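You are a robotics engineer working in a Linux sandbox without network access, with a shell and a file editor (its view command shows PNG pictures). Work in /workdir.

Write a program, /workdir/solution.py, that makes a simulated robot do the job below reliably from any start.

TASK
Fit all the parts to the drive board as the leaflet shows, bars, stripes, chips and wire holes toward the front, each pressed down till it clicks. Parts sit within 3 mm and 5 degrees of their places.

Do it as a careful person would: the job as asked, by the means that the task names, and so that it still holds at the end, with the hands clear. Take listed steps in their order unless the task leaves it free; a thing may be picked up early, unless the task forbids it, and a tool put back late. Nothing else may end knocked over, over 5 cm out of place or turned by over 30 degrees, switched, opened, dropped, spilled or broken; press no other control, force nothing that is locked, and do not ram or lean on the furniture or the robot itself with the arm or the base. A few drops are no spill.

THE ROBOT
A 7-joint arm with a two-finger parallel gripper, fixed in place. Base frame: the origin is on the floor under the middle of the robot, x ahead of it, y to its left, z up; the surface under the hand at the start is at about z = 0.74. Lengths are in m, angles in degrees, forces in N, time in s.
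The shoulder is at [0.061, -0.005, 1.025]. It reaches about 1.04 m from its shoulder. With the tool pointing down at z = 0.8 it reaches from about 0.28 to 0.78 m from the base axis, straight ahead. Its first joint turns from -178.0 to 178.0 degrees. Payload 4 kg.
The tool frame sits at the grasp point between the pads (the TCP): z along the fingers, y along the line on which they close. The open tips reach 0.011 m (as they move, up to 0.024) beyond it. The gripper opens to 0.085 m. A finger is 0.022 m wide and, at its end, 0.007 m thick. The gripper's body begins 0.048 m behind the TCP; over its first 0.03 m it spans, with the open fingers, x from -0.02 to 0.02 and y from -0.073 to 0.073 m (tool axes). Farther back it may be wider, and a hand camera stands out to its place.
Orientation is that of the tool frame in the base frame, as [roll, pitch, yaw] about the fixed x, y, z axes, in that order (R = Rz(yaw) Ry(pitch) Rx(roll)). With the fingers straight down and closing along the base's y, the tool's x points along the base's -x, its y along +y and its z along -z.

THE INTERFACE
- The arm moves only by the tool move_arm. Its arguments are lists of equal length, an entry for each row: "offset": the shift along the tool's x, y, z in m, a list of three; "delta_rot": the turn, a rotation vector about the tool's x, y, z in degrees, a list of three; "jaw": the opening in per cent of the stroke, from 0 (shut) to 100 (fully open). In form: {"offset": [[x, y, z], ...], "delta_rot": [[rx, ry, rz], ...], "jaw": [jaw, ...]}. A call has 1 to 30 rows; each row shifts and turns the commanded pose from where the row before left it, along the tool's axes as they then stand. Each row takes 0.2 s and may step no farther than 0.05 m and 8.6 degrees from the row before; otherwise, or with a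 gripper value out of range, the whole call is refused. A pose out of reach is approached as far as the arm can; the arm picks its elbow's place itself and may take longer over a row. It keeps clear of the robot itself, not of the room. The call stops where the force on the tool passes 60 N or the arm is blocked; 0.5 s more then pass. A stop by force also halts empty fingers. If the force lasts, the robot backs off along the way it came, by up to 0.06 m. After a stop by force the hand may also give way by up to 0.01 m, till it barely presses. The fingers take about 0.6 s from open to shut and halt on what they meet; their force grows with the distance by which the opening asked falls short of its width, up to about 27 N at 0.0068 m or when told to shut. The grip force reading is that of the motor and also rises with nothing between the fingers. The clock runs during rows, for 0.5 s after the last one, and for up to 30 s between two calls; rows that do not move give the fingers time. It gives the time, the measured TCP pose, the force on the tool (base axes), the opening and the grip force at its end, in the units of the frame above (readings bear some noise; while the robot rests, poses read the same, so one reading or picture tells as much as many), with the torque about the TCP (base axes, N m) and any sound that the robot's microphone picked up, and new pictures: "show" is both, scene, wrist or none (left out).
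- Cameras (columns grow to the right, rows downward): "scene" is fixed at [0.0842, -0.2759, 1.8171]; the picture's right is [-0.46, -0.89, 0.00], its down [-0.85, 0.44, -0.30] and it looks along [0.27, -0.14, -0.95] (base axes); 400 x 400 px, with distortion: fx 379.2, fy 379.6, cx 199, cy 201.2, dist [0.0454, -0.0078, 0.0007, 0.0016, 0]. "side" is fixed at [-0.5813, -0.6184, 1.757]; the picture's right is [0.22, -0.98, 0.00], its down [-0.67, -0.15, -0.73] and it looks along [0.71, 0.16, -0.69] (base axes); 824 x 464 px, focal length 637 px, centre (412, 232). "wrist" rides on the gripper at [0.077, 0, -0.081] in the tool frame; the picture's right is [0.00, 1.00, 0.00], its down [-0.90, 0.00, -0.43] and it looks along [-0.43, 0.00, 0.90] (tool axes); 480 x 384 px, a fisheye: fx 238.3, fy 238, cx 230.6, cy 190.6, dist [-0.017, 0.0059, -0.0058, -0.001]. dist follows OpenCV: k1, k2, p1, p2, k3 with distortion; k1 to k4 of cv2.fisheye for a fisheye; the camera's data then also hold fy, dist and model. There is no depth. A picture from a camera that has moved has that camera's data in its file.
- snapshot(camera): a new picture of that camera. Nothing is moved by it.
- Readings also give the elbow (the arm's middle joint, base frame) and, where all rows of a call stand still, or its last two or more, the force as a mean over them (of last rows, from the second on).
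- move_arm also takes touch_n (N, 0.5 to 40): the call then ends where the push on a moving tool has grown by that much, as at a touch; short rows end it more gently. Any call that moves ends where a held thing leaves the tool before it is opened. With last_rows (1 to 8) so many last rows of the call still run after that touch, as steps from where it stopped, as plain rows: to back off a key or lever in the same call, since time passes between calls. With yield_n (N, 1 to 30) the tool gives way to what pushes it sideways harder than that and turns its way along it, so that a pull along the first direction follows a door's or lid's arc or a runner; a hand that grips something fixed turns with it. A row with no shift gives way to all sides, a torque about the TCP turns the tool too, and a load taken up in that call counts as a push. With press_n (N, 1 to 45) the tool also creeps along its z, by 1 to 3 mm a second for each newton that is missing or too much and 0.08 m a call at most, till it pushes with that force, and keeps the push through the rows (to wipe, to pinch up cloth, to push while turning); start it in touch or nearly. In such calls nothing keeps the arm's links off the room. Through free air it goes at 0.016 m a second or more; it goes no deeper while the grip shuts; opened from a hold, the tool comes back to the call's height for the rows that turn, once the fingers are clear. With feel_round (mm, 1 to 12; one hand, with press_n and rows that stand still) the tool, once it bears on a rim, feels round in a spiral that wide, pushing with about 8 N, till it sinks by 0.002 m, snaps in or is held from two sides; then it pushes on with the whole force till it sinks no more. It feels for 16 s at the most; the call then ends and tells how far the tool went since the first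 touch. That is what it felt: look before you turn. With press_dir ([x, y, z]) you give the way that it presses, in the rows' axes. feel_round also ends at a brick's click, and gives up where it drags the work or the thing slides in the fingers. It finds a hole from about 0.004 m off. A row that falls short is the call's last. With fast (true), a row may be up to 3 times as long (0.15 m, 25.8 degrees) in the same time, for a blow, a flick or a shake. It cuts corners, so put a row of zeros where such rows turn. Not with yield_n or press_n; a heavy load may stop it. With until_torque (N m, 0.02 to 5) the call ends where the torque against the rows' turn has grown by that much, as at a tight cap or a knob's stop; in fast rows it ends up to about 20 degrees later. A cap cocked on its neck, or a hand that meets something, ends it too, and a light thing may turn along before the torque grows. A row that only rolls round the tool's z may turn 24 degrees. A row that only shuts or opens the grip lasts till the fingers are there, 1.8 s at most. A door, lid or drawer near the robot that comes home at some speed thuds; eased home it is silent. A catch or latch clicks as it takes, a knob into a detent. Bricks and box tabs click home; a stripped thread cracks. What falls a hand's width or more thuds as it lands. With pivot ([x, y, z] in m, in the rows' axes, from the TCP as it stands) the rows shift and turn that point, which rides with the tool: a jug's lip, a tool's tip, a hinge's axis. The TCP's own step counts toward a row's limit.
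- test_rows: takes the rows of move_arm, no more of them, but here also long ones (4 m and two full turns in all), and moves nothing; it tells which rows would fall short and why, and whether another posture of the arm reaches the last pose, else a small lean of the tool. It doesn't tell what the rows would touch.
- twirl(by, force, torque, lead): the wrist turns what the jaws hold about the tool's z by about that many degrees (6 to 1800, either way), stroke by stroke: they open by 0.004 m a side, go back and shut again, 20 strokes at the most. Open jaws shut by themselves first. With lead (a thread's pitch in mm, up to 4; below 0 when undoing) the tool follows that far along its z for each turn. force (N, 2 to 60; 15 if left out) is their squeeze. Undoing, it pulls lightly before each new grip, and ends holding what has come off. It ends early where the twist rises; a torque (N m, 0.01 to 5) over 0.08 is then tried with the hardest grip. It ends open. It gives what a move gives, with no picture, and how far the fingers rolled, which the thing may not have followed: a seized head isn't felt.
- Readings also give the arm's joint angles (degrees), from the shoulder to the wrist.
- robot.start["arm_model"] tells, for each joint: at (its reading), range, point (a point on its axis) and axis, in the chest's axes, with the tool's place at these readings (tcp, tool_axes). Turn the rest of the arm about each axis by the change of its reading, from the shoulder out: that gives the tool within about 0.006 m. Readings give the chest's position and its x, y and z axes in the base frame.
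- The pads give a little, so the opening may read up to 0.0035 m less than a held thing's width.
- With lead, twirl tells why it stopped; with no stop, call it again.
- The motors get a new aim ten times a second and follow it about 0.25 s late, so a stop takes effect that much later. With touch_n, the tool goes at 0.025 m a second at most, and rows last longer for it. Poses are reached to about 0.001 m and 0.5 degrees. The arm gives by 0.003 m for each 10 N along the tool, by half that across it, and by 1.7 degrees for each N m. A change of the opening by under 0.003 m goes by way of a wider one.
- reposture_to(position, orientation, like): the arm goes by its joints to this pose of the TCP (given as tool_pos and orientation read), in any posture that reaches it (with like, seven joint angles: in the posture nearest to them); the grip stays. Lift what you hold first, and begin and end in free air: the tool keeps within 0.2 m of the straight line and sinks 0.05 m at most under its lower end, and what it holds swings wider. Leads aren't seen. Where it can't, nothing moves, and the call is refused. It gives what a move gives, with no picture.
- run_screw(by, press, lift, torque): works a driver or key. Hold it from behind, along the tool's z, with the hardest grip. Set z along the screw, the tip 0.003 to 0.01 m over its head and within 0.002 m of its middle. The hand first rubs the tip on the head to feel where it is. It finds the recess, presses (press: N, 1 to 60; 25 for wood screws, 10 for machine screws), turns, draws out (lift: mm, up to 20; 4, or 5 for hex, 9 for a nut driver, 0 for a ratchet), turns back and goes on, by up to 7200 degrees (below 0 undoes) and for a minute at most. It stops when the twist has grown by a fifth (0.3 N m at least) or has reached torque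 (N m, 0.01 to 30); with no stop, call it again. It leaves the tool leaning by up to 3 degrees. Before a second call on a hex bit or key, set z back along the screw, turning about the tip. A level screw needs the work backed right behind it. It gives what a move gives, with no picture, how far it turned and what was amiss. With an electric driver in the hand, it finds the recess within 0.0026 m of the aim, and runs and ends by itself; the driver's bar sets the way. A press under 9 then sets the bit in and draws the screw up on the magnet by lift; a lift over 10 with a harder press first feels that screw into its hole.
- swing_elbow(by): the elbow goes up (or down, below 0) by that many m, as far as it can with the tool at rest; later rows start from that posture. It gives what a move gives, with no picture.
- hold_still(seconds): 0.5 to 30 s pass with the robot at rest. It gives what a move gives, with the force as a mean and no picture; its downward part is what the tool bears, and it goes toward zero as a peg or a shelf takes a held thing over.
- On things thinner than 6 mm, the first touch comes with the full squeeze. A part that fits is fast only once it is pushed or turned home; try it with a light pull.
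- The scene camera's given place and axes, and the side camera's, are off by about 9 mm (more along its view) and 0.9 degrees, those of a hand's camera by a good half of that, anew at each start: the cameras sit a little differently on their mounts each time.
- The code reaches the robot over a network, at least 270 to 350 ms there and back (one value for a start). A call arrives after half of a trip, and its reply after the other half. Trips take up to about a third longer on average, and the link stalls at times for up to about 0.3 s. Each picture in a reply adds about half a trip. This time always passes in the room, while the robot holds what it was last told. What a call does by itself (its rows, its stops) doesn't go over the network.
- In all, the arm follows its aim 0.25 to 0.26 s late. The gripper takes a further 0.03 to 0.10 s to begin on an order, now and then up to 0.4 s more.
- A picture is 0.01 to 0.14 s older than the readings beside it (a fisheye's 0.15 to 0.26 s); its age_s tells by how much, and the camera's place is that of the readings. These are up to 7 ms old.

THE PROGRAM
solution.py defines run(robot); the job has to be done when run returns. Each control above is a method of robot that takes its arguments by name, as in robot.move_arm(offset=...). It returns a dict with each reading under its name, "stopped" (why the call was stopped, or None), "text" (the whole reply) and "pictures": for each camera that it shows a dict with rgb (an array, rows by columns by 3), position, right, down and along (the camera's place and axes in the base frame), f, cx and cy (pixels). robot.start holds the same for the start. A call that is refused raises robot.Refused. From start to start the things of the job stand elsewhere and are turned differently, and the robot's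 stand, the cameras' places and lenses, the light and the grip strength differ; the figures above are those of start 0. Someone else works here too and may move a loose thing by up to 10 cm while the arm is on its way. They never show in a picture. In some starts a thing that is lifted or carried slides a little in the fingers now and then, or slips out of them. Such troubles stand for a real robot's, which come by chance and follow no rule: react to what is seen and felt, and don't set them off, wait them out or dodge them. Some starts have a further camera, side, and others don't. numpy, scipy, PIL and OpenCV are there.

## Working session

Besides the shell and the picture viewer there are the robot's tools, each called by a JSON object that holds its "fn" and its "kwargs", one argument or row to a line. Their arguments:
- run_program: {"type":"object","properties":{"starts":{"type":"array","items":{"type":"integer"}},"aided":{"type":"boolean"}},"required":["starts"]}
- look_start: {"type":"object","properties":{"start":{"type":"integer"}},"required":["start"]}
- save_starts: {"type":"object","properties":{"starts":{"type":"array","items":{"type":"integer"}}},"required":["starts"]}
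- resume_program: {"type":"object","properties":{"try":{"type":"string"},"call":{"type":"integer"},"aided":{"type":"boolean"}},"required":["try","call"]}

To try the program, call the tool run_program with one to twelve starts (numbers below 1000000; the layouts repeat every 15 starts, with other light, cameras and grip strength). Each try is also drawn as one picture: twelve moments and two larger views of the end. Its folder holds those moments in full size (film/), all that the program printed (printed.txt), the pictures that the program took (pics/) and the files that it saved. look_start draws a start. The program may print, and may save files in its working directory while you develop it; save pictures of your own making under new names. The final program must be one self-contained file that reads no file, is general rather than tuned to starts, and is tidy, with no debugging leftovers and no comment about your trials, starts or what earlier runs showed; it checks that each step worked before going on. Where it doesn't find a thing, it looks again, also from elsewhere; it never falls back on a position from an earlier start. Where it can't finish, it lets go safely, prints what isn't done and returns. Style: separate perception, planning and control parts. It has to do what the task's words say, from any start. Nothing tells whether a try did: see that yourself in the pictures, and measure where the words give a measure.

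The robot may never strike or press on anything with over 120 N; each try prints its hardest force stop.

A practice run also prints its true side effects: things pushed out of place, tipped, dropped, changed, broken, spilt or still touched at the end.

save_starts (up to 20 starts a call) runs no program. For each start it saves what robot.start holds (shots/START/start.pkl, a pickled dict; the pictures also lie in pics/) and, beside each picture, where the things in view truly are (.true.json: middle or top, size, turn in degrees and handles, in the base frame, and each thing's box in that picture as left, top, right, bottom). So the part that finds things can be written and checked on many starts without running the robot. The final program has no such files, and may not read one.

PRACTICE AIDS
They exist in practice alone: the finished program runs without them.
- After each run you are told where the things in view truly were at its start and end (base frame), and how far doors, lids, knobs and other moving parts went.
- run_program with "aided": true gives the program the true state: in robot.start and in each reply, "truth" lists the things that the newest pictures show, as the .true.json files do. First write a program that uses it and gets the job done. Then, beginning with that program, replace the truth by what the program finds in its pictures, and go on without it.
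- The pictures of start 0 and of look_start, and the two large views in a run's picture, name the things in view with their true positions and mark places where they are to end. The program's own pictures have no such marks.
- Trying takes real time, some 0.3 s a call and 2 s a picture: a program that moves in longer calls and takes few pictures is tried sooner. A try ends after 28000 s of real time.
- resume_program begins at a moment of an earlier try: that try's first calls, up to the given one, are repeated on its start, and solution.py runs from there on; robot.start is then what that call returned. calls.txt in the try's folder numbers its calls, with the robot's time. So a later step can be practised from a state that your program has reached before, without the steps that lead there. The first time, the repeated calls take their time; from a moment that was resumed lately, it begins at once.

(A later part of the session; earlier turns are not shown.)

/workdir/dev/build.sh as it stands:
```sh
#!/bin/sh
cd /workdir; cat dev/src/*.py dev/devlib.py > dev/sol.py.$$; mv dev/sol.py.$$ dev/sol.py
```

```bash
cd /workdir; cat dev/src/60_kinematics.py dev/src/70_grasps.py dev/src/75_routes.py
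```

```text
# =============================================================================
# Planning: the arm's postures
# =============================================================================

DOWN = np.diag([-1.0, 1.0, -1.0]) @ turn(Z, 180)


def pointing_down(camera_heading, pitch=0.0):
    """The tool with its camera toward a heading; a pitch swings the fingers that way too."""
    return turn(Z, camera_heading) @ turn(Y, -pitch) @ DOWN


class Kinematics:
    """The arm seen as a shoulder, an elbow and a wrist, which is good to a few degrees."""

    SWIVELS = np.radians(np.arange(-60, 61, 10))

    def __init__(self, start):
        model = start["arm_model"]
        points = np.array(model["point"])
        self.shoulder = np.add(start["chest position"], (*points[0, :2], points[1, 2]))
        self.upper, self.fore, self.hand = np.linalg.norm(np.diff([*points[1::2], model["tcp"]], axis=0), axis=1)
        self.low, self.high = np.array(model["range"]).T

    def chain(self, joints):
        """The elbows, the wrists and the tool poses for rows of joint angles."""
        q = np.atleast_2d(joints).T
        upper = turns(Z, q[0]) @ turns(Y, q[1])
        fore = upper @ turns(Z, -q[2]) @ turns(Y, q[3])
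        hand = fore @ turns(Z, -q[4]) @ turns(Y, q[5]) @ turns(Z, 180 - q[6])
        elbows = self.shoulder + self.upper * upper[:, :, 2]
        wrists = elbows + self.fore * fore[:, :, 2]
        return elbows, wrists, [frame(axes, wrist + self.hand * axes[:, 2]) for axes, wrist in zip(hand, wrists)]

    def postures(self, poses):
        """For each pose, sets of joint angles that reach it, and how awkward each is (infinity: unusable)."""
        line = (poses[:, :3, 3] - self.hand * poses[:, :3, 2] - self.shoulder)[:, None]
        distance = np.linalg.norm(line, axis=-1, keepdims=True)
        along = np.clip((self.upper ** 2 - self.fore ** 2 + distance ** 2) / (2 * distance), -self.upper, self.upper)
        side = unit(np.cross(Z, line))
        out = np.cos(self.SWIVELS)[:, None] * np.cross(unit(line), side) + np.sin(self.SWIVELS)[:, None] * side
        elbow = along * unit(line) + np.sqrt(self.upper ** 2 - along ** 2) * out
        sign = np.where(np.sum(elbow[..., :2] * line[..., :2], -1) < 0, -1, 1)
        q1 = np.degrees(np.arctan2(sign * elbow[..., 1], sign * elbow[..., 0]))
        q2 = sign * np.degrees(np.arccos(np.clip(elbow[..., 2] / self.upper, -1, 1)))
        upper = turns(Z, q1) @ turns(Y, q2)
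        x, y, z = np.einsum("nsij,nsi->jns", upper, unit(line - elbow))
        q3, q4 = -np.degrees(np.arctan2(y, x)), np.degrees(np.arccos(np.clip(z, -1, 1)))
        wrist = (upper @ turns(Z, -q3) @ turns(Y, q4)).swapaxes(2, 3) @ poses[:, None, :3, :3] @ turn(Z, 180)
        q5 = -np.degrees(np.arctan2(wrist[..., 1, 2], wrist[..., 0, 2]))
        q6 = np.degrees(np.arccos(np.clip(wrist[..., 2, 2], -1, 1)))
        q7 = -np.degrees(np.arctan2(wrist[..., 2, 1], -wrist[..., 2, 0]))
        joints = np.concatenate([np.stack([q1, q2, q3, q4, q5 + flip, q6 * (1 - flip / 90), q7 + flip], -1)
                                 for flip in (0, 180)], 1)
        joints = (joints + 180) % 360 - 180
        room = np.minimum(joints - self.low, self.high - joints) - (12, 5, 12, 3, 12, 3, 10)
        room[..., 3] = np.minimum(room[..., 3], joints[..., 3] - 16)
        strain = np.sum(1.5 * np.exp(-room / 7), -1) + 1.5 * np.exp(-(joints[..., 5] / 18) ** 2)
        strain += np.tile(self.SWIVELS, 2) ** 2 + (joints[..., 2] / 120) ** 2 + (joints[..., 4] / 150) ** 2
        return joints, np.where((room.min(-1) > 0) & (np.hypot(line[..., 0], line[..., 1]) > 0.17), strain, np.inf)

    def strains(self, poses):
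        return self.postures(np.asarray(poses))[1].min(1)

    def posture(self, pose, near):
        """The easiest posture for the pose, with some weight on staying near another."""
        joints, strain = (each[0] for each in self.postures(pose[None]))
        return joints[np.argmin(strain + np.abs(joints - near).sum(1) / 1500)]

    @staticmethod
    def twisted(joints):
        """Whether the wrist or the shoulder is bent the wrong way round."""
        return abs(joints[4]) > 110 or abs(joints[2]) > 110

    def twist(self, start, end):
        """How far the tool turns about its own axis when the joints go straight from start to end."""
        poses = self.chain(np.linspace(start, end, 16))[2]
        return sum(rotvec(a[:3, :3].T @ b[:3, :3])[2] for a, b in zip(poses, poses[1:]))

    def arc(self, start, end, twist, inward=0.0):
        """Close poses on a way round the shoulder, bent inward, with the roll of the tool nearest to twist."""
        axis = np.cross(start[:3, 2], end[:3, 2])
        tilt = angle_between(start[:3, 2], end[:3, 2])
        roll = rotvec((turn(axis, tilt) @ start[:3, :3]).T @ end[:3, :3])[2]
        roll += 360 * round((twist - roll) / 360)
        ends = [pose[:3, 3] - self.shoulder for pose in (start, end)]
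        polar = [(np.hypot(*place[:2]), heading(place), place[2]) for place in ends]
        count = 2 * int(max((apart(start, end)[0] + 2 * inward) / 0.034, np.hypot(roll, tilt) / 7.8)) + 2
        poses = []
        for share in np.linspace(0, 1, count + 1):
            radius, around, height = np.add(polar[0], share * np.subtract(polar[1], polar[0]))
            poses.append(frame(turn(axis, share * tilt) @ start[:3, :3] @ turn(Z, share * roll),
                               self.shoulder + turn(Z, around) @ (radius - inward * np.sin(np.pi * share), 0, height)))
        return np.array(poses)

    def aloft(self, pose):
        """The pose moved to where the arm has room to swing."""
        wrist = pose[:3, 3] - self.hand * pose[:3, 2] - self.shoulder
        radius = np.hypot(*wrist[:2])
        place = pose[:3, 3] + wrist * (1, 1, 0) * (np.clip(radius, 0.33, 0.42) / radius - 1)
        return frame(pose[:3, :3], (*place[:2], BENCH + 0.27))

    def turning_poses(self, goal, start):
        """Poses aloft in which the arm may change its posture on the way to a goal."""
        poses = [goal]
        for pose, pitch in itertools.product((goal, start), (20, 50, 0)):
            poses.append(frame(pointing_down(heading(pose[:3, 3] - self.shoulder), pitch), pose[:3, 3]))
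        return [self.aloft(pose) for pose in poses]


# =============================================================================
# Planning: grasps and regrasps
# =============================================================================

PAD_HALF = 11 * MM
STEEPEST_LEAN = 62
ROOM = [(6 * MM, 3, 0.0), (4 * MM, 2, 0.4), (2.5 * MM, 2, 0.9), (2 * MM, 1, 2.0)]  # gap, margin (mm), cost
REGRASP_COST, PINCH_COST = 3.0, 3.0


@functools.lru_cache(256)
def hand_points(opening):
    """Points on the fingers, on the rest of the gripper, and on the camera and the wrist."""
    solids = hand_shape(opening).solids
    slim = [solids[index] for index in (0, 1, 2, 7)]
    fingers, gripper = Shape(slim, spacing=4), Shape([solid for solid in solids if solid not in slim], spacing=14)
    return [np.float32(np.vstack(points)) for points in (
        (fingers.corners, fingers.edges[0]), (gripper.corners, gripper.edges[0]), (WRIST.corners, WRIST.edges[0]))]


def contact(points, areas, pads):
    """For pads (side, depth) that close along -y: where each meets the points; the patch's area, middle and radius."""
    outside = np.maximum(np.abs(points[:, 0] - pads[:, :1]) - PAD_HALF, points[:, 2] - pads[:, 1:])
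    level = np.where(outside < 1.5 * MM, points[:, 1], -1).max(1)
    under = (outside < -0.7 * MM) & (points[:, 2] - pads[:, 1:] > -0.035) & (points[:, 1] > level[:, None] - 0.4 * MM)
    weights = under * areas
    area = weights.sum(1) + 1e-12
    middle = weights @ points[:, ::2] / area[:, None]
    spread = weights @ np.sum(points[:, ::2] ** 2, 1) / area - np.sum(middle ** 2, 1)
    return level, area, middle, np.sqrt(np.maximum(spread, 1e-12))


@functools.lru_cache
def skin(shape):
    """Close points on the shape's faces, with their normals and areas."""
    return shape.surface(1.1 * MM)[:3]


class Grasps:
    """Ways of holding a kind of part: tool poses in its frame, with widths and weaknesses.

    Each comes with its lever: how strongly a push along the pins would twist the part in
    the fingers. Rough grasps may pinch edges and pins; they only serve to shift a part.
    """

    PADS = np.array(list(itertools.product(range(-16, 17, 4), np.arange(-12, 16, 1.5)))) * MM

    def __init__(self, kind, directions, rough=False):
        self.kind, self.rough = kind, rough
        rows = [row for closing, approach in directions
                for row in self.along(np.stack([np.cross(closing, approach), closing, approach], 1))]
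        self.poses, self.widths, self.weaknesses, self.levers = map(np.array, zip(*rows))
        self.families = np.unique(self.poses[:, :3, :3].round(3) + 0.0, axis=0, return_inverse=True)[1].ravel()

    def along(self, axes):
        """The useful grasps with the tool's axes as given, and with the tool turned half round."""
        points, normals, areas = skin(self.kind.shape)
        points, facing, sides = (points - self.kind.hub) @ axes, normals @ axes[:, 1], []
        for side in (1, -1):
            near = side * facing > 0.3
            bearing = areas * (self.rough | (side * facing > 0.98))
            sides.append(contact(points[near] * (1, side, 1), bearing[near], self.PADS))
        level, area, middle, radius = map(np.array, zip(*sides))
        skew, off_centre = np.linalg.norm([middle[0] - middle[1], middle.mean(0)], axis=-1)
        if self.rough:
            radius = radius.max(0) + MM
            weakness = 3 * MM / radius + 3 * MM ** 2 / area.min(0) + (skew / (radius + 0.2 * level.sum(0))) ** 2
            weakness += 0.2 * (off_centre / radius) ** 2
        else:
            radius = radius.min(0)
            weakness = 4 * MM / radius + 25 * MM ** 2 / area.min(0) + (skew ** 2 + 0.1 * off_centre ** 2) / radius ** 2
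        weakness += np.abs(self.PADS[:, 0]) / 0.06
        deepest = np.where(weakness < 7, weakness, np.inf).reshape(9, -1)
        better = deepest < np.minimum.accumulate(np.c_[np.full(9, np.inf), deepest[:, :-1]], 1) - 0.05
        rows = []
        for index in np.flatnonzero(better):
            (side, depth), width = self.PADS[index], level[:, index].sum()
            origin = self.kind.hub + axes @ (side, level[0, index] - width / 2, depth - finger_reach(width))
            centre = self.kind.hub + axes[:, ::2] @ middle[:, index].mean(0)
            lever = abs(centre @ np.cross(axes[:, 1], Z)) / radius[index]
            rows += [(frame(axes * flip, origin), round(width, 3), weakness[index], lever) for flip in (1, (-1, -1, 1))]
        return rows


@functools.lru_cache
def firm_grasps(kind):
    """Grasps across two flat faces."""
    axes = turns(Z, np.arange(0, 180, 15)) @ X if kind is CAN else (X, Y)
    return Grasps(kind, [(closing, approach) for closing in axes for approach in turns(closing, np.arange(0, 360, 7.5)) @ Z])


def rough_grasps(part):
    """Level pinches from all sides of the part as it lies."""
    back = part.pose[:3, :3].T
    return Grasps(part.kind, [(back @ closing, back @ approach) for closing in turns(Z, np.arange(0, 180, 7.5)) @ X
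                              for approach in turns(closing, np.arange(-60, 61, 15)) @ -Z], rough=True)


def fingers_fit(terrain, tools, width, gap, margin):
    """Whether the fingers have room to come along the tool's axis with a gap to the part, and to close."""
    closed, opened = hand_points(width)[0], hand_points(round(width + 2 * gap, 3))[0]
    fits = np.ones(len(tools), bool)
    for points in (closed[:16], closed, opened, opened - 0.012 * Z):
        fits[fits] = terrain.lowest(tools[fits], points, margin) > 0.9 * MM
    return fits


def room_costs(terrain, tools, width):
    """What the lack of room round the hand costs at each tool pose (infinity: none), and the gap to open by."""
    costs, gaps = np.full(len(tools), np.inf), np.zeros(len(tools))
    _, gripper, wrist = hand_points(round(width + 2 * ROOM[0][0], 3))
    index = np.arange(len(tools))
    for gap, margin, cost in ROOM:
        fits = fingers_fit(terrain, tools[index], width, gap, margin)
        clear = index[fits]
        clear = clear[terrain.lowest(tools[clear], wrist, 14) > 8 * MM]
        clear = clear[terrain.lowest(tools[clear], gripper, 6) > 5 * MM]
        costs[clear], gaps[clear] = cost, gap
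        index = index[~fits]
    return costs, gaps


def grasp_costs(grasps, pose, terrain, kinematics):
    """What each grasp costs with the part at the pose (infinity: impossible), and the gap to open by."""
    costs, gaps = np.full(len(grasps.poses), np.inf), np.zeros(len(grasps.poses))
    _, skew, down = (pose[2, :3] @ grasps.poses[:, :3, :3]).T
    lean = np.degrees(np.arccos(np.clip(-down, -1, 1)))
    index = np.flatnonzero((lean < STEEPEST_LEAN) & (np.abs(skew) < 0.8))
    _, first, family = np.unique(grasps.families[index], return_index=True, return_inverse=True)
    strain = np.full(len(costs), np.inf)
    strain[index] = kinematics.strains(pose @ grasps.poses[index[first]])[family]
    for width in np.unique(grasps.widths[index]):
        index = np.flatnonzero(np.isfinite(strain) & (grasps.widths == width))
        costs[index], gaps[index] = room_costs(terrain, pose @ grasps.poses[index], width)
    return costs + 0.6 * strain + 0.7 * (lean / 60) ** 2 + 3 * skew ** 2, gaps


@dataclass
class Transfer:
    """One move of a part: the grasp (the tool in the part's frame), where it goes, and the gaps at both ends."""
    part: Sighting
    grasp: np.ndarray
    width: float
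    rough: bool
    goal: np.ndarray
    final: bool
    pick_gap: float
    drop_gap: float
    cost: float


def seat_poses(scene, seat):
    pose = scene.board @ seat.pose
    return [pose, pose @ frame(turn(Z, 180))] if seat.kind.symmetric else [pose]


def seat_error(scene, seat, pose):
    """How far a part's underside is beside and above its seat, and by how much the part is turned."""
    errors = [inverse(goal) @ pose for goal in seat_poses(scene, seat)]
    return min(((np.hypot(*error[:2, 3]), error[2, 3], apart(error, np.eye(4))[1]) for error in errors), key=lambda each: each[2])


def pressing_pose(scene, kinematics, top):
    """The easiest pose of the tool with the tips of the shut fingers on a point."""
    tools = np.array([frame(pointing_down(around), top + finger_reach(0) * Z) for around in range(0, 360, 15)])
    room = scene.terrain().lowest(frame(None, 8 * MM * Z) @ tools, np.vstack(hand_points(0)), 3)
    return tools[np.argmin(np.minimum(kinematics.strains(tools), 50) - np.minimum(room, 5 * MM) / MM)]


def free_spot(scene, terrain, kinematics):
    """A place on the bare bench with room round it and within easy reach."""
    grid = carry(scene.board, plane_grid(*MAP_HALF, MAP_CELL))
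    room = ndimage.distance_transform_edt(terrain.clearance(grid, 3) > -MM) * MAP_CELL
    room = np.minimum(room, ndimage.distance_transform_edt(scene.bare) * MAP_CELL + 0.06)
    merit = np.minimum(room, 0.11) - 0.25 * np.abs(np.linalg.norm((grid - kinematics.shoulder)[..., :2], axis=-1) - 0.47)
    return grid[np.unravel_index(np.where(scene.bare, merit, -np.inf).argmax(), merit.shape)]


def perches(part, scene, terrain, kinematics, turned_over):
    """Poses in which the part can be put down to take it anew: as it lies, or also on its other sides."""
    kind = part.kind
    spot = free_spot(scene, terrain, kinematics)
    rotations = [part.pose[:3, :3]]
    if turned_over:
        rotations += [aligning(up, Z) for up, tipping in kind.rests if (tipping > 10 or up @ X > 0.99) and up @ Z > -0.5]
    poses = [settled(kind, frame(rotation, spot - rotation @ kind.hub), terrain) for rotation in rotations]
    poses = [pose for number, pose in enumerate(poses) if not number or pose[2, :3] @ poses[0][2, :3] < 0.999]
    if kind is CAN and turned_over:
        pockets = [carry(scene.trays[side], np.array([x, y, TRAY_TOP]) * MM) for side in scene.trays
                   for x, y, *size in TRAY_POCKETS[side] if 16 < min(size) and max(size) < 20]
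        ring = 0.018 * turns(Z, np.arange(0, 360, 30)) @ X
        poses += [frame(None, pocket) for pocket in pockets if terrain.clearance(pocket + ring, 4).min() > -MM]
    return [nudged(pose, np.radians([0, 0, 0, 0, 0, yaw]), carry(pose, kind.hub))
            for pose in poses for yaw in range(0, 360, 30)]


class Planner:
    """Finds the first move of the cheapest way to bring a part to its seat."""

    def __init__(self, scene, kinematics, part, seat, failed=()):
        self.scene, self.kinematics, self.part, self.failed = scene, kinematics, part, failed
        self.terrain = scene.terrain(without=[part])
        self.grasps = firm_grasps(part.kind)
        self.seats = seat_poses(scene, seat)
        costs, self.seat_gaps = self.table(self.grasps, self.seats)
        lean = np.arccos(np.clip(-self.grasps.poses[:, 2, 2], -1, 1))
        self.seat_costs = costs + 0.5 * self.grasps.levers ** 2 + lean ** 2

    def table(self, grasps, poses):
        """The costs and the gaps, with a row for each pose of the part and a column for each grasp."""
        return np.array([grasp_costs(grasps, pose, self.terrain, self.kinematics) for pose in poses]).swapaxes(0, 1)

    def cheapest(self, grasps, goals, costs, gaps, final):
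        picks, pick_gaps = grasp_costs(grasps, self.part.pose, self.terrain, self.kinematics)
        for tool in self.failed:
            picks += 2 * (np.einsum("nij,ij->n", (self.part.pose @ grasps.poses)[:, :3, :3], tool[:3, :3]) > 2.9)
        totals = picks + grasps.weaknesses + costs
        goal, index = np.unravel_index(totals.argmin(), totals.shape)
        return Transfer(self.part, grasps.poses[index], grasps.widths[index], grasps.rough, goals[goal], final,
                        pick_gaps[index], gaps[goal, index], totals[goal, index])

    def direct(self):
        return self.cheapest(self.grasps, self.seats, self.seat_costs, self.seat_gaps, True)

    def by_perch(self):
        goals = perches(self.part, self.scene, self.terrain, self.kinematics, turned_over=True)
        places, gaps = self.table(self.grasps, goals)
        ahead = self.seat_costs.min(0)
        for _ in range(3):
            self.onward = REGRASP_COST + (places + self.grasps.weaknesses + ahead).min(1, keepdims=True)
            ahead = np.minimum(ahead, (places + self.onward).min(0))
        return self.cheapest(self.grasps, goals, places + self.onward, gaps, False)

    def by_pinch(self):
        grasps = rough_grasps(self.part)
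        goals = perches(self.part, self.scene, self.terrain, self.kinematics, turned_over=False)
        places, gaps = self.table(grasps, goals)
        return self.cheapest(grasps, goals, places + self.onward[:len(goals)] + PINCH_COST, gaps, False)

    def aside(self):
        """The best transfer to the free spot, wherever the part is to go later."""
        self.onward = np.zeros((12, 1))
        goals = perches(self.part, self.scene, self.terrain, self.kinematics, turned_over=False)
        transfer = self.cheapest(self.grasps, goals, *self.table(self.grasps, goals), False)
        return transfer if transfer.cost < PINCH_COST + 4 else min(transfer, self.by_pinch(), key=lambda each: each.cost)

    def best(self):
        """The best transfer; its cost is infinite if there is none."""
        transfer = self.direct()
        if transfer.cost > REGRASP_COST + 3:
            transfer = min(transfer, self.by_perch(), key=lambda each: each.cost)
            if transfer.cost > self.onward.min() + PINCH_COST + 2:
                transfer = min(transfer, self.by_pinch(), key=lambda each: each.cost)
        return transfer


def obstacle(scene, kinematics, part, seat):
    """The loose part that is best moved to get at this part or at its seat, or None."""
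    places = np.array([part.middle, (scene.board @ seat.pose)[:3, 3]])
    others = {other: np.linalg.norm(places - other.middle, axis=1).min() for other in scene.loose if other is not part}
    movable = [other for other in sorted(others, key=others.get)[:4]
               if others[other] < 0.13 and np.isfinite(Planner(scene, kinematics, other, seat).aside().cost)]
    for other in movable:
        without = dataclasses.replace(scene, loose=[each for each in scene.loose if each is not other])
        if np.isfinite(Planner(without, kinematics, part, seat).best().cost):
            return other
    return movable[0] if movable else None


def way_down(scene, kinematics, part, grip, width):
    """The transfer that puts a held part on the free spot with the least trouble."""
    terrain = scene.terrain()
    goals = np.array(perches(part, scene, terrain, kinematics, turned_over=True))
    tools = goals @ inverse(grip)
    lack = [np.maximum(MM - terrain.lowest(tools, points, 5), 0) for points in hand_points(round(width, 3))]
    costs = np.minimum(kinematics.strains(tools), 50) + sum(lack) / MM + 3 * (1 + tools[:, 2, 2])
    return Transfer(part, inverse(grip), width, True, goals[costs.argmin()], False, 0, ROOM[0][0], costs.min())


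# =============================================================================
# Planning: routes and viewpoints
# =============================================================================

HEADROOM = 0.018


def raised(path, terrain, points):
    """The path lifted, without dips, till the points that ride with the tool pass well over the terrain."""
    heights = ndimage.maximum_filter1d(path[:, 2, 3] + np.maximum(HEADROOM - terrain.lowest(path, points, 20), 0), 5)
    path = path.copy()
    path[:, 2, 3] = np.minimum(np.maximum.accumulate(heights), np.maximum.accumulate(heights[::-1])[::-1])
    return path[::2]


def routes(kinematics, start, joints, goal, terrain, points):
    """Paths that rise, cross over and come down to the goal, the easiest first."""
    twist = kinematics.twist(joints, kinematics.posture(goal, joints))
    for roll in (twist, twist - np.copysign(360, twist)):
        paths = [raised(kinematics.arc(start, goal, roll, inward), terrain, points) for inward in (0, 0.08, 0.18)]
        paths.sort(key=lambda path: 0.005 * len(path) + path[:, 2, 3].max() + 0.3 * np.isinf(kinematics.strains(path)).mean())
        yield from ([path[0], *path, path[-1], goal] for path in paths)


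def viewpoints(kinematics, camera, point, distance, things, terrain, tool, earlier):
    """Tool poses from which the hand camera looks at a point, the best first.

    Sights that differ from those of the earlier views are preferred.
    """
    outward = heading(point - kinematics.shoulder)
    rotations = [pointing_down(outward + side, pitch) for side in range(-150, 151, 30) for pitch in range(-20, 61, 10)]
    poses = np.array([frame(rotation, point - rotation @ (camera[:3, 3] + distance * farther * camera[:3, 2]))
                      for farther in (1, 1.25, 1.6, 2) for rotation in rotations])
    eyes = (poses @ camera)[:, :3, 3]
    sights = unit(eyes - point)
    costs = 0.5 * kinematics.strains(poses) + 2.5 * np.log(np.linalg.norm(eyes - point, axis=1) / distance)
    costs += [apart(pose, tool)[1] / 150 for pose in poses] + 1.5 * np.abs(sights[:, 2] - (0.8 if earlier else 0.93))
    costs[terrain.lowest(poses, np.vstack(hand_points(STROKE)), 20) < HEADROOM] = np.inf
    for view in earlier:
        costs += 3 * np.maximum(0.9 - np.linalg.norm(sights - unit(view.eye - point), axis=1), 0)
    cloud = point + 0.012 * sphere_points(8) * (1, 1, 0.3)
    hidden = [shape.blocks(carry(inverse(pose), cloud), sights[:, None] @ pose[:3, :3]) for shape, pose in things]
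    costs += 4 * np.any(hidden, 0).mean(1)
    return [poses[index] for index in np.argsort(costs)[:6] if np.isfinite(costs[index])]
```

```bash
cd /workdir; cat dev/src/80_arm.py dev/devlib.py dev/x4.py dev/d.py dev/sumrun.py; ls runs runs/014_start8 | head -60
```

```text
# =============================================================================
# Control: the arm
# =============================================================================

class Arm:
    """The robot's controls in terms of poses in the base frame.

    The aim is the commanded pose, and the bias is how far off it the tool has lately come to rest.
    """

    def __init__(self, robot):
        self.robot = robot
        self.kinematics = Kinematics(robot.start)
        self.jaw = STROKE
        self.sounds = []
        self.note(robot.start)
        self.aim, self.bias = self.pose, np.zeros(3)

    def note(self, reply):
        self.reply = reply
        self.pose = frame(Rotation.from_euler("xyz", reply["orientation"], degrees=True).as_matrix(),
                          reply["tool_pos"])
        self.joints = np.array(reply["joint angles"])
        self.opening = max(reply["grip_width"], 0.0)
        self.force = np.array(reply.get("mean force", reply["force"]))
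        self.stopped = reply["stopped"]
        self.sounds += [line for line in reply["text"].splitlines() if line.startswith("heard")]

    def heard(self, *words):
        return any(word in sound for word in words for sound in self.sounds)

    def rows(self, path, step, swing=8.0):
        """Rows that lead the commanded pose through the poses of the path."""
        offsets, rotations, pose = [], [], self.aim
        for goal in path:
            distance, angle = apart(pose, goal)
            count = int(max(distance / step, angle / swing)) + 1
            for following in [between(pose, goal, (row + 1) / count) for row in range(count)]:
                change = inverse(pose) @ following
                offsets.append(change[:3, 3].tolist())
                rotations.append(rotvec(change[:3, :3]).tolist())
                pose = following
        return offsets, rotations

    def move(self, *path, step=0.04, rest=0, **options):
        """Moves through the poses and rests for some rows; False if the arm was stopped or fell short."""
        offsets, rotations = (rows + [[0, 0, 0]] * rest for rows in self.rows(path, step))
        for first in range(0, len(offsets), 30):
            chunk = slice(first, first + 30)
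            self.note(self.robot.move_arm(offset=offsets[chunk], delta_rot=rotations[chunk],
                                          jaw=[100 * self.jaw / STROKE] * len(offsets[chunk]), **options))
            if self.stopped:
                break
        goal = path[-1] if path else self.aim
        distance, angle = apart(goal, self.pose)
        if self.stopped or distance > 0.012 or angle > 4:
            self.aim, self.bias = self.pose, np.zeros(3)
            return False
        if path:
            trust = np.clip(apart(self.aim, goal)[0] / 0.03, 0.6, 1)
            self.aim, self.bias = goal, trust * (self.pose - goal)[:3, 3] + (1 - trust) * self.bias
        return True

    def steer(self, goal, step, touch=None):
        """A short straight move that allows for the bias; with a touch, False where something pushes back so hard."""
        goal = shifted(goal, -self.bias)
        arrived = self.move(goal, step=step, **({"touch_n": touch} if touch else {}))
        if not arrived and apart(goal, self.pose)[1] < 1:
            self.aim = frame(goal[:3, :3], self.pose[:3, 3])
        return arrived

    def shift(self, by, step, **options):
        return self.move(shifted(self.aim, by), step=step, **options)

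    def press(self, newtons, **options):
        """Pushes straight down with a force."""
        self.move(rest=3, press_n=newtons, press_dir=(-self.aim[2, :3]).tolist(), **options)
        self.aim, self.bias = self.pose, np.zeros(3)

    def relax(self):
        """Backs off till the tool barely presses."""
        for _ in range(3):
            self.move(rest=2)
            if self.force[2] < 2.0:
                break
            self.shift(Z * self.force[2] * 0.35 * MM, 0.004)

    def raise_elbow(self):
        self.note(self.robot.swing_elbow(by=0.3))

    def can_follow(self, path):
        offsets, rotations = self.rows(path[:-2:1 + len(path) // 24] + path[-2:], step=1.0, swing=90.0)
        try:
            reply = self.robot.test_rows(offset=offsets, delta_rot=rotations, jaw=[100] * len(offsets))
        except self.robot.Refused:
            return False
        self.tested = reply["text"]  # DEV
        return "would fall short" not in reply

    def set_jaw(self, opening):
        self.jaw = float(np.clip(opening, 0, STROKE))
        self.move(rest=3)

    def swing(self, pose, like):
        """Goes to the pose by the joints; False if that was refused or stopped."""
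        angles = Rotation.from_matrix(pose[:3, :3]).as_euler("xyz", degrees=True)
        try:
            self.note(self.robot.reposture_to(position=pose[:3, 3].tolist(), orientation=angles.tolist(),
                                              like=like.tolist()))
        except self.robot.Refused as refusal:
            self.stopped = str(refusal)
            trace('swing refused', self.stopped, self.joints, like)  # DEV
            return False
        self.aim, self.bias = self.pose if self.stopped else pose, np.zeros(3)
        return not self.stopped

    def look(self):
        """A picture from the hand, taken at rest."""
        self.move(rest=1, show="wrist")
        return View(self.reply["pictures"]["wrist"], self.pose, self.opening)


# ---- dev only ----
import pickle, time, os, re, json
np.set_printoptions(suppress=True, linewidth=200, precision=1)
KEPT = []
JOB = None
def trace(*a):
    t = JOB.arm.reply['t'] if JOB else 0
    with open('trace.txt', 'a') as f: print('%6.1f c%d v%d' % (t, CALLS[0], len(KEPT) - 1), *[round(x, 2) if isinstance(x, float) else x for x in a], file=f)
def keep(view):
    if JOB is None: return
    d = dict(view.__dict__); d['rgb'] = view.rgb.astype(np.uint8)
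    d['scene'] = scene_state(JOB); KEPT.append(0)
    os.makedirs('views', exist_ok=True); pickle.dump(d, open('views/%03d.pkl' % (len(KEPT) - 1), 'wb'))
def scene_state(job):
    s = job.scene
    return dict(board=s.board, trays=s.trays, tall=[(None if sh is LEAFLET else sh.solids[0].corners, p) for sh, p in s.tall],
                loose=[(p.kind.name, p.pose) for p in s.loose], fitted=[LEAFLET_ORDER.index(x) for x in s.fitted],
                load=job.load and (job.load.part.kind.name, job.load.grip, job.load.width))
def offset(a, b, axes, about):
    return '%s%s' % ((carry(a, about) - carry(b, about)) @ axes / MM, rotvec(a[:3, :3] @ b[:3, :3].T) @ axes)
def describe(s, part, scene):
    if s is None: return None
    return 'at %s tilt %.0f%s col %.2f edge %.2f top %.0f front %.0f moved %s' % (np.round(carry(inverse(scene.board), s.middle) / MM), angle_between(s.pose[:3, 2], Z),
        ' flat' * s.flat, s.colour, s.edges, s.sure_of_top, s.sure_of_front, offset(s.pose, part.pose, np.eye(3), s.kind.shape.middle))
def describe_transfer(t):
    lean = lambda T: angle_between(T[:3, 2], -Z) * (1 if T[2, 0] > 0 else -1)
    return '%s %s w%.0f lean %.0f>%.0f gaps %.1f %.1f cost %.1f %s' % (t.part.kind.name, 'rough' if t.rough else 'xyz'[np.abs(t.grasp[:3, 1]).argmax()], t.width / MM,
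        lean(t.part.pose @ t.grasp), lean(t.goal @ t.grasp), t.pick_gap / MM, t.drop_gap / MM, t.cost, 'FINAL' * int(t.final))
USUAL = ('t', 'tool_pos', 'orientation', 'force', 'wrist_torque', 'grip_width', 'gripper_force', 'joint angles', 'elbow', 'chest position', 'chest axes', 'mean force')
def extra(reply): return [l for l in reply['text'].splitlines() if l.split(':')[0] not in USUAL and not l.startswith('stopped in')]
CALLS = [0]
class Counted:
    def __init__(s, r): s.r = r; s.start = r.start; s.Refused = r.Refused
    def __getattr__(s, n):
        def call(**k):
            CALLS[0] += 1
            try: reply = getattr(s.r, n)(**k)
            except s.Refused as e:
                with open('replies.txt', 'a') as f: print(CALLS[0], n, 'REFUSED', e, file=f)
                raise
            with open('replies.txt', 'a') as f: print(CALLS[0], n, {a: (b if a not in ('offset', 'delta_rot', 'jaw') else len(b)) for a, b in k.items()}, ' | '.join(l for l in reply['text'].splitlines() if not l.startswith(('chest', 'elbow', 'joints allow'))), file=f)
            return reply
        return call
_print = print
def print(*a, **k):
    if 'file' not in k: trace('>>', *a)
    else: _print(*a, **k)
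def save_state(job, name):
    pickle.dump(dict(scene_state(job), bare=job.scene.bare, mount=job.mount, camera=job.camera, gain=job.gain, calls=CALLS[0], start={k: v for k, v in job.robot.start.items()},
                     aim=job.arm.aim, jaw=job.arm.jaw), open(name, 'wb'))
def make_scene(d):
    kinds = {s.kind.name: s.kind for s in LEAFLET_ORDER}
    tall = [(LEAFLET if c is None else Shape([Solid(c[:len(c) // 2, :2] / MM, 0, 330, 'clutter')]), p) for c, p in d['tall']]
    s = Scene(d['board'], d['trays'], tall, d.get('bare'), [Sighting(kinds[n], p, 0, 1, 1) for n, p in d['loose']], [LEAFLET_ORDER[i] for i in d['fitted']])
    s.ground = Terrain(s.board).adding(s.furniture)
    return s

def run(robot):
    global JOB
    JOB = job = Job(Counted(robot))
    job.survey()
    for n, seat in enumerate(LEAFLET_ORDER):
        save_state(job, 'state%02d.pkl' % n)
        trace('=====', n, seat.kind.name, 'cpu %.0f' % time.process_time())
        try:
            job.fit(seat)
        except Exception:
            import traceback; trace('CRASH', traceback.format_exc(limit=-4))
        if seat not in job.scene.fitted: trace('NOT DONE', seat.kind.name)
    save_state(job, 'state19.pkl'); trace('===== end')
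    if job.load: job.put_aside()
    views = []
    for x in (-0.07, 0.07):
        for k in range(2): views += filter(None, [job.look_at(carry(job.scene.board, (x, 0, 0.05)), 0.2, views[-1:])])
    job.travel(job.kinematics.aloft(job.arm.aim))
    _print('fitted', len(job.scene.fitted))
import sys,pickle,time; sys.path.insert(0,'/workdir/dev')
import os; os.system('sh /workdir/dev/build.sh')
from sol import *
from mont import mont
np.set_printoptions(suppress=True,linewidth=170,precision=3)
def rpy(o): return Rotation.from_euler('xyz',o,degrees=True).as_matrix()
H12=frame(Rotation.from_rotvec([0.42,0.44,0.25],degrees=True).as_matrix(),np.array([-0.52,1.89,0.62])*MM)
B12=frame(turn(Z,-90),(0.557,0.0897,0.74))
def load(p): return pickle.load(open(f'/workdir/runs/{p}/log.pkl','rb'))
def mkview(l,H=H12):
    v=View(l['pictures']['wrist'],frame(rpy(l['orientation']),l['tool_pos']),l['grip_width']); v.pose=v.given@H; return v
def save(n,im): cv2.imwrite(f'/workdir/v/{n}.png',np.clip(im,0,255).astype(np.uint8)[...,::-1])
def rect(v,P,xr,yr,z,res):
    xs=np.arange(xr[0],xr[1],res); ys=np.arange(yr[1],yr[0],-res); A,Bb=np.meshgrid(xs,ys)
    p=carry(P,np.stack([A,Bb,A*0+z],-1)*MM); uv=v.project(p); return v.sample(uv),v.contains(uv)
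class Virt:
    def __init__(s,v,P,half=0.032,n=384):
        z=unit(P-v.eye); x=np.cross(z,Z)
        if np.linalg.norm(x)<0.2: x=-v.pose[:3,0]+z*(z@v.pose[:3,0])
        x=unit(x); y=np.cross(z,x); g=np.linspace(-half,half,n); A,Bb=np.meshgrid(g,g)
        s.im=np.ascontiguousarray(np.clip(v.sample(v.project(P+A[...,None]*x+Bb[...,None]*y)),0,255).astype(np.uint8))
        s.v,s.P,s.x,s.y,s.z,s.half,s.n=v,P,x,y,z,half,n
    def px(s,Q):
        d=Q-s.v.eye; Q=s.v.eye+d*(np.linalg.norm(s.P-s.v.eye)/(d@s.z))[:,None]-s.P
        return (np.stack([Q@s.x,Q@s.y],1)/s.half+1)/2*(s.n-1)
    def dots(s,Q,c=(255,0,255),r=1):
        for p in s.px(Q):
            if np.abs(p).max()<1e4: cv2.circle(s.im,(int(p[0]*16),int(p[1]*16)),int(r*16),c,-1,cv2.LINE_AA,4)
        return s
    def shape(s,sh,pose,c=(255,0,255)):
        i,_=visible_edges(s.v,sh,pose); return s.dots(carry(pose,sh.edges[0][i]),c)
    def text(s,t): cv2.putText(s.im,t,(3,14),0,0.45,(255,255,0),1,cv2.LINE_AA); return s
import glob,json
def survey_log(i): return load(os.path.basename(glob.glob(f'/workdir/runs/009_start{i}')[0] if i<8 else f'010_start{i}'))
def truth(i): return json.load(open(f'/workdir/shots/{i}/pics/000_scene.true.json'))['things']
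CAL=pickle.load(open('/workdir/v/cal.pkl','rb'))
def survey(i):
    B,M=CAL[i]; return B,[mkview(l,M) for l in survey_log(i) if l['tag']!='scene']
def mosaic(V,B,xr,yr,z,res):
    xs=np.arange(xr[0],xr[1],res); ys=np.arange(yr[1],yr[0],-res); A,Bb=np.meshgrid(xs,ys)
    p=carry(B,np.stack([A,Bb,A*0+z],-1)*MM); best=np.zeros(A.shape); im=np.zeros(A.shape+(3,),np.float32)
    for v in V:
        uv=v.project(p); small=p[::6,::6]; ok=v.shows(small.reshape(-1,3)).reshape(small.shape[:2])
        ok=cv2.resize(cv2.erode(ok.astype(np.uint8),np.ones((3,3))),A.shape[::-1],interpolation=0)
        d=v.eye-p; r=np.linalg.norm(d,axis=-1); q=ok*(d[...,2]/r)**4/r
        m=q>best; im[m]=v.sample(uv)[m]; best[m]=q[m]
    return im
FURN=pickle.load(open('/workdir/v/furn.pkl','rb'))
KINDS={s.kind.name:s.kind for s in LEAFLET_ORDER}
TN={'three-way connector':'3-way connector','two-way connector':'2-way connector','four-way connector':'4-way connector','cube relay':'relay'}
def world(i):
    B,V=survey(i); T,Lf=FURN[i]; things=[(BOARD,B),*[(TRAYS[k],T[k]) for k in T],(LEAFLET,Lf)]
    for v in V: balance(v,B,things)
    return B,V,things
def tr(i): return [(KINDS[TN.get(t['name'],t['name'])],t) for t in truth(i)]
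def errs(kind,p,t):
    tilt=angle_between(p[:3,2],Z); yaw=heading(p[:3,0]); per=180 if kind.symmetric else 360
    return np.linalg.norm(carry(p,kind.shape.middle)-t['centre'])*1000,tilt-t.get('tilt',0),(yaw-t['yaw']+per/2)%per-per/2
def scene_of(i):
    F=pickle.load(open('/workdir/v/found.pkl','rb')); B,V=survey(i); sc=Scene(B); sc.map_furniture(V)
    sc.loose=[Sighting(KINDS[f[0]],f[1],0,f[2],f[3]) for f in F[i][0]]
    return sc,Kinematics(pickle.load(open(f'/workdir/shots/{i}/start.pkl','rb'))),V
def kept(run,n):
    d=pickle.load(open('/workdir/runs/%s/views/%03d.pkl'%(run,n),'rb')); v=View.__new__(View); v.__dict__.update(d); v.rgb=v.rgb.astype(np.float32); return v
sys.tracebacklimit=-6 if False else 8
import builtins, sol
print=builtins.print
sol.print=builtins.print
sol.trace=lambda *a: builtins.print(*[round(x,2) if isinstance(x,float) else x for x in a])
import sys,re,glob
for d in sys.argv[1:]:
  for f in sorted(glob.glob(f'/workdir/runs/{d}*/trace.txt')):
    L=open(f).read().splitlines(); print('##',f.split('/')[-2],L[-1][:30])
    cur=None; out=[]
    for l in L:
        m=re.match(r'\s*([\d.]+) c(\d+) v(-?\d+) (.*)',l)
        if not m: continue
        t,c,v,r=float(m[1]),m[2],m[3],m[4]
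        if r.startswith('====='):
            if cur: cur['dt']=t-cur['t']; out.append(cur)
            cur=dict(name=re.sub(r' cpu.*','',r[6:]),t=t,ev=[],moves=0)
        elif cur is None: continue
        elif r.startswith('plan'): cur['moves']+=1
        elif r.startswith('>>'): cur['ev'].append('v%s '%v+re.sub(r'Setback: |the ','',r[3:])[:60])
        elif r.startswith(('CRASH','NOT DONE','unsure','home','pressed more','swing refused')): cur['ev'].append('v%s '%v+r[:50])
    print('  ',' '.join('%d:%.0f'%(o['moves'],o['dt']) for o in out))
    for o in out:
        if o['ev']: print('  ',o['name'],'|',' | '.join(o['ev'][:4]),'...%d'%len(o['ev']) if len(o['ev'])>4 else '')
runs:
002_start3
003_start12
004_start12
005_start12
006_start12
007_start12
008_start10
008_start7
009_start0
009_start1
009_start2
009_start3
009_start4
009_start5
009_start6
009_start7
010_start10
010_start11
010_start12
010_start13
010_start14
010_start8
010_start9
011_start12
012_start12
012_start7
013_start1
013_start12
013_start7
014_start0
014_start1
014_start10
014_start11
014_start2
014_start3
014_start4
014_start5
014_start6
014_start7
014_start8
014_start9

runs/014_start8:
calls.txt
film
film.png
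pics
printed.txt
replies.txt
solution.py
state00.pkl
state01.pkl
state02.pkl
state03.pkl
state04.pkl
state05.pkl
state06.pkl
state07.pkl
state08.pkl
```

```bash
cd /workdir; python3 dev/sumrun.py 014_start0 014_start8 014_start9 014_start11 | cut -c1-330; cat runs/014_start1/trace.txt; tail -3 runs/014_start1/calls.txt; cat runs/014_start1/printed.txt; free -m; ls runs/014_start1; cat /sys/fs/cgroup/memory.events /sys/fs/cgroup/memory.max /sys/fs/cgroup/memory.peak 2>&1
```

```text
## 014_start0 8083.0 c4642 v1052 ===== end
   1:92 1:1356 2:157 3:270 4:197 1:73 1:63 1:99 1:64 1:1258 0:1450 4:923 1:75 0:1455 1:73 1:54 1:58 3:204 1:66
   1 film capacitor | v28 film capacitor slipped out of fingers. | v55 film capacitor is not where it was. | v82 film capacitor is not where it was. | v109 film capacitor is not where it was. ...11
   3 blue fuse | v230 pressed more [-7.9 -1.9 -3.3] [-4.   5.4 17.7] [] | v233 unsure 26.94 -9.21 50.75 | v233 blue fuse has not stayed in its socket. | v239 a finger touched something on way to blue fuse. 
   4 orange fuse | v249 orange fuse lies otherwise than it seemed. | v255 orange fuse is not where it was. 
   7 4-way connector | v272 4-way connector is not where it was. 
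   9 relay | v287 pressed more [ 1.9 -1.9  2.4] [-3.5  3.1 16. ] [] | v292 relay is not where it was. | v296 relay is not where it was. | v300 relay is not where it was. ...12
   10 relay | v484 no relay is to be found. | v507 no relay is to be found. | v530 no relay is to be found. | v553 no relay is to be found. ...11
   11 red card | v708 ring inductor is not where it was. | v712 red card is not where it was. | v725 there is no way to take red card. | v730 there is no way to take red card. ...8
   13 ring inductor | v814 no ring inductor is to be found. | v837 no ring inductor is to be found. | v860 no ring inductor is to be found. | v883 no ring inductor is to be found. ...11
   17 round capacitor | v1040 round capacitor is not where it was. 
## 014_start8 3087.1 c1610 v271 ===== end
   1:104 2:126 2:134 3:198 3:190 1:68 1:64 1:59 1:94 1:86 1:53 1:219 2:646 1:73 1:60 1:84 2:264 4:371 1:101
   3 blue fuse | v41 blue fuse has slid too far in fingers. 
   4 orange fuse | v53 orange fuse has slid too far in fingers. 
   11 red card | v94 red card is not where it was. | v100 red card is not where it was. | v108 red card is not where it was. | v112 pressed more [ 0.7  1.7 -0.3] [-1.  -0.3 17.3] ['h 
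   12 purple card | v127 pressed more [ 1.3 -0.6  2.5] [-0.4  5.5 19.4] [] | v131 purple card is not where it was. | v135 purple card is not where it was. | v142 purple card is not where it was. ...9
   16 round capacitor | v219 pressed more [4.5 0.4 1. ] [-4.2  4.5 14.7] [] | v224 round capacitor is not where it was. 
   17 round capacitor | v235 round capacitor is not where it was. | v255 round capacitor is not where it was. 
## 014_start9 2222.2 c1119 v163 ===== end
   1:95 1:74 2:125 2:133 2:111 1:56 1:87 1:66 1:56 1:61 2:156 1:71 1:80 1:55 2:126 2:317 2:139 3:267 1:56
   2 red fuse | v26 arm was stopped on its way (None). 
   12 purple card | v91 pressed more [ 1.   0.9 -0.1] [-1.9 -3.2 19.2] ['h 
   14 power module | v99 power module has slid too far in fingers. 
   15 heat sink | v108 heat sink is not where it was. | v114 heat sink lies otherwise than it seemed. | v120 heat sink is not where it was. | v125 heat sink is not where it was. ...5
   16 round capacitor | v138 round capacitor lies otherwise than it seemed. 
   17 round capacitor | v155 round capacitor does not go into its socket. 
## 014_start11 2618.7 c1302 v198 ===== end
   2:150 3:254 2:117 2:122 3:151 2:130 1:62 1:50 1:91 1:53 1:95 1:91 1:64 1:82 1:54 1:59 4:533 2:272 1:94
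   4 orange fuse | v65 orange fuse is not where it was. 
   11 red card | v109 red card is not where it was. 
   16 round capacitor | v137 pressed more [ 1.7 -1.8  1.1] [-4.4  5.1 15. ] [] | v141 round capacitor is not where it was. | v147 arm was stopped on its way (None). | v147 arm was stopped on its way (None). ...12
   17 round capacitor | v182 round capacitor lies otherwise than it seemed. 
  38.2 c21 v4 board [ 458.2 -402.7  740. ] -134.89 [-1.6  4.9  3.5] [ 0.8 -0.1  0.1] 0.89
59 93.9 s move_arm
60 95.0 s move_arm
61 96.0 s move_arm
               total        used        free      shared  buff/cache   available
Mem:            3984         354        3591          13         267        3629
Swap:              0           0           0
calls.txt
film
film.png
pics
printed.txt
replies.txt
solution.py
trace.txt
views
cat: /sys/fs/cgroup/memory.events: No such file or directory
cat: /sys/fs/cgroup/memory.max: No such file or directory
cat: /sys/fs/cgroup/memory.peak: No such file or directory
```

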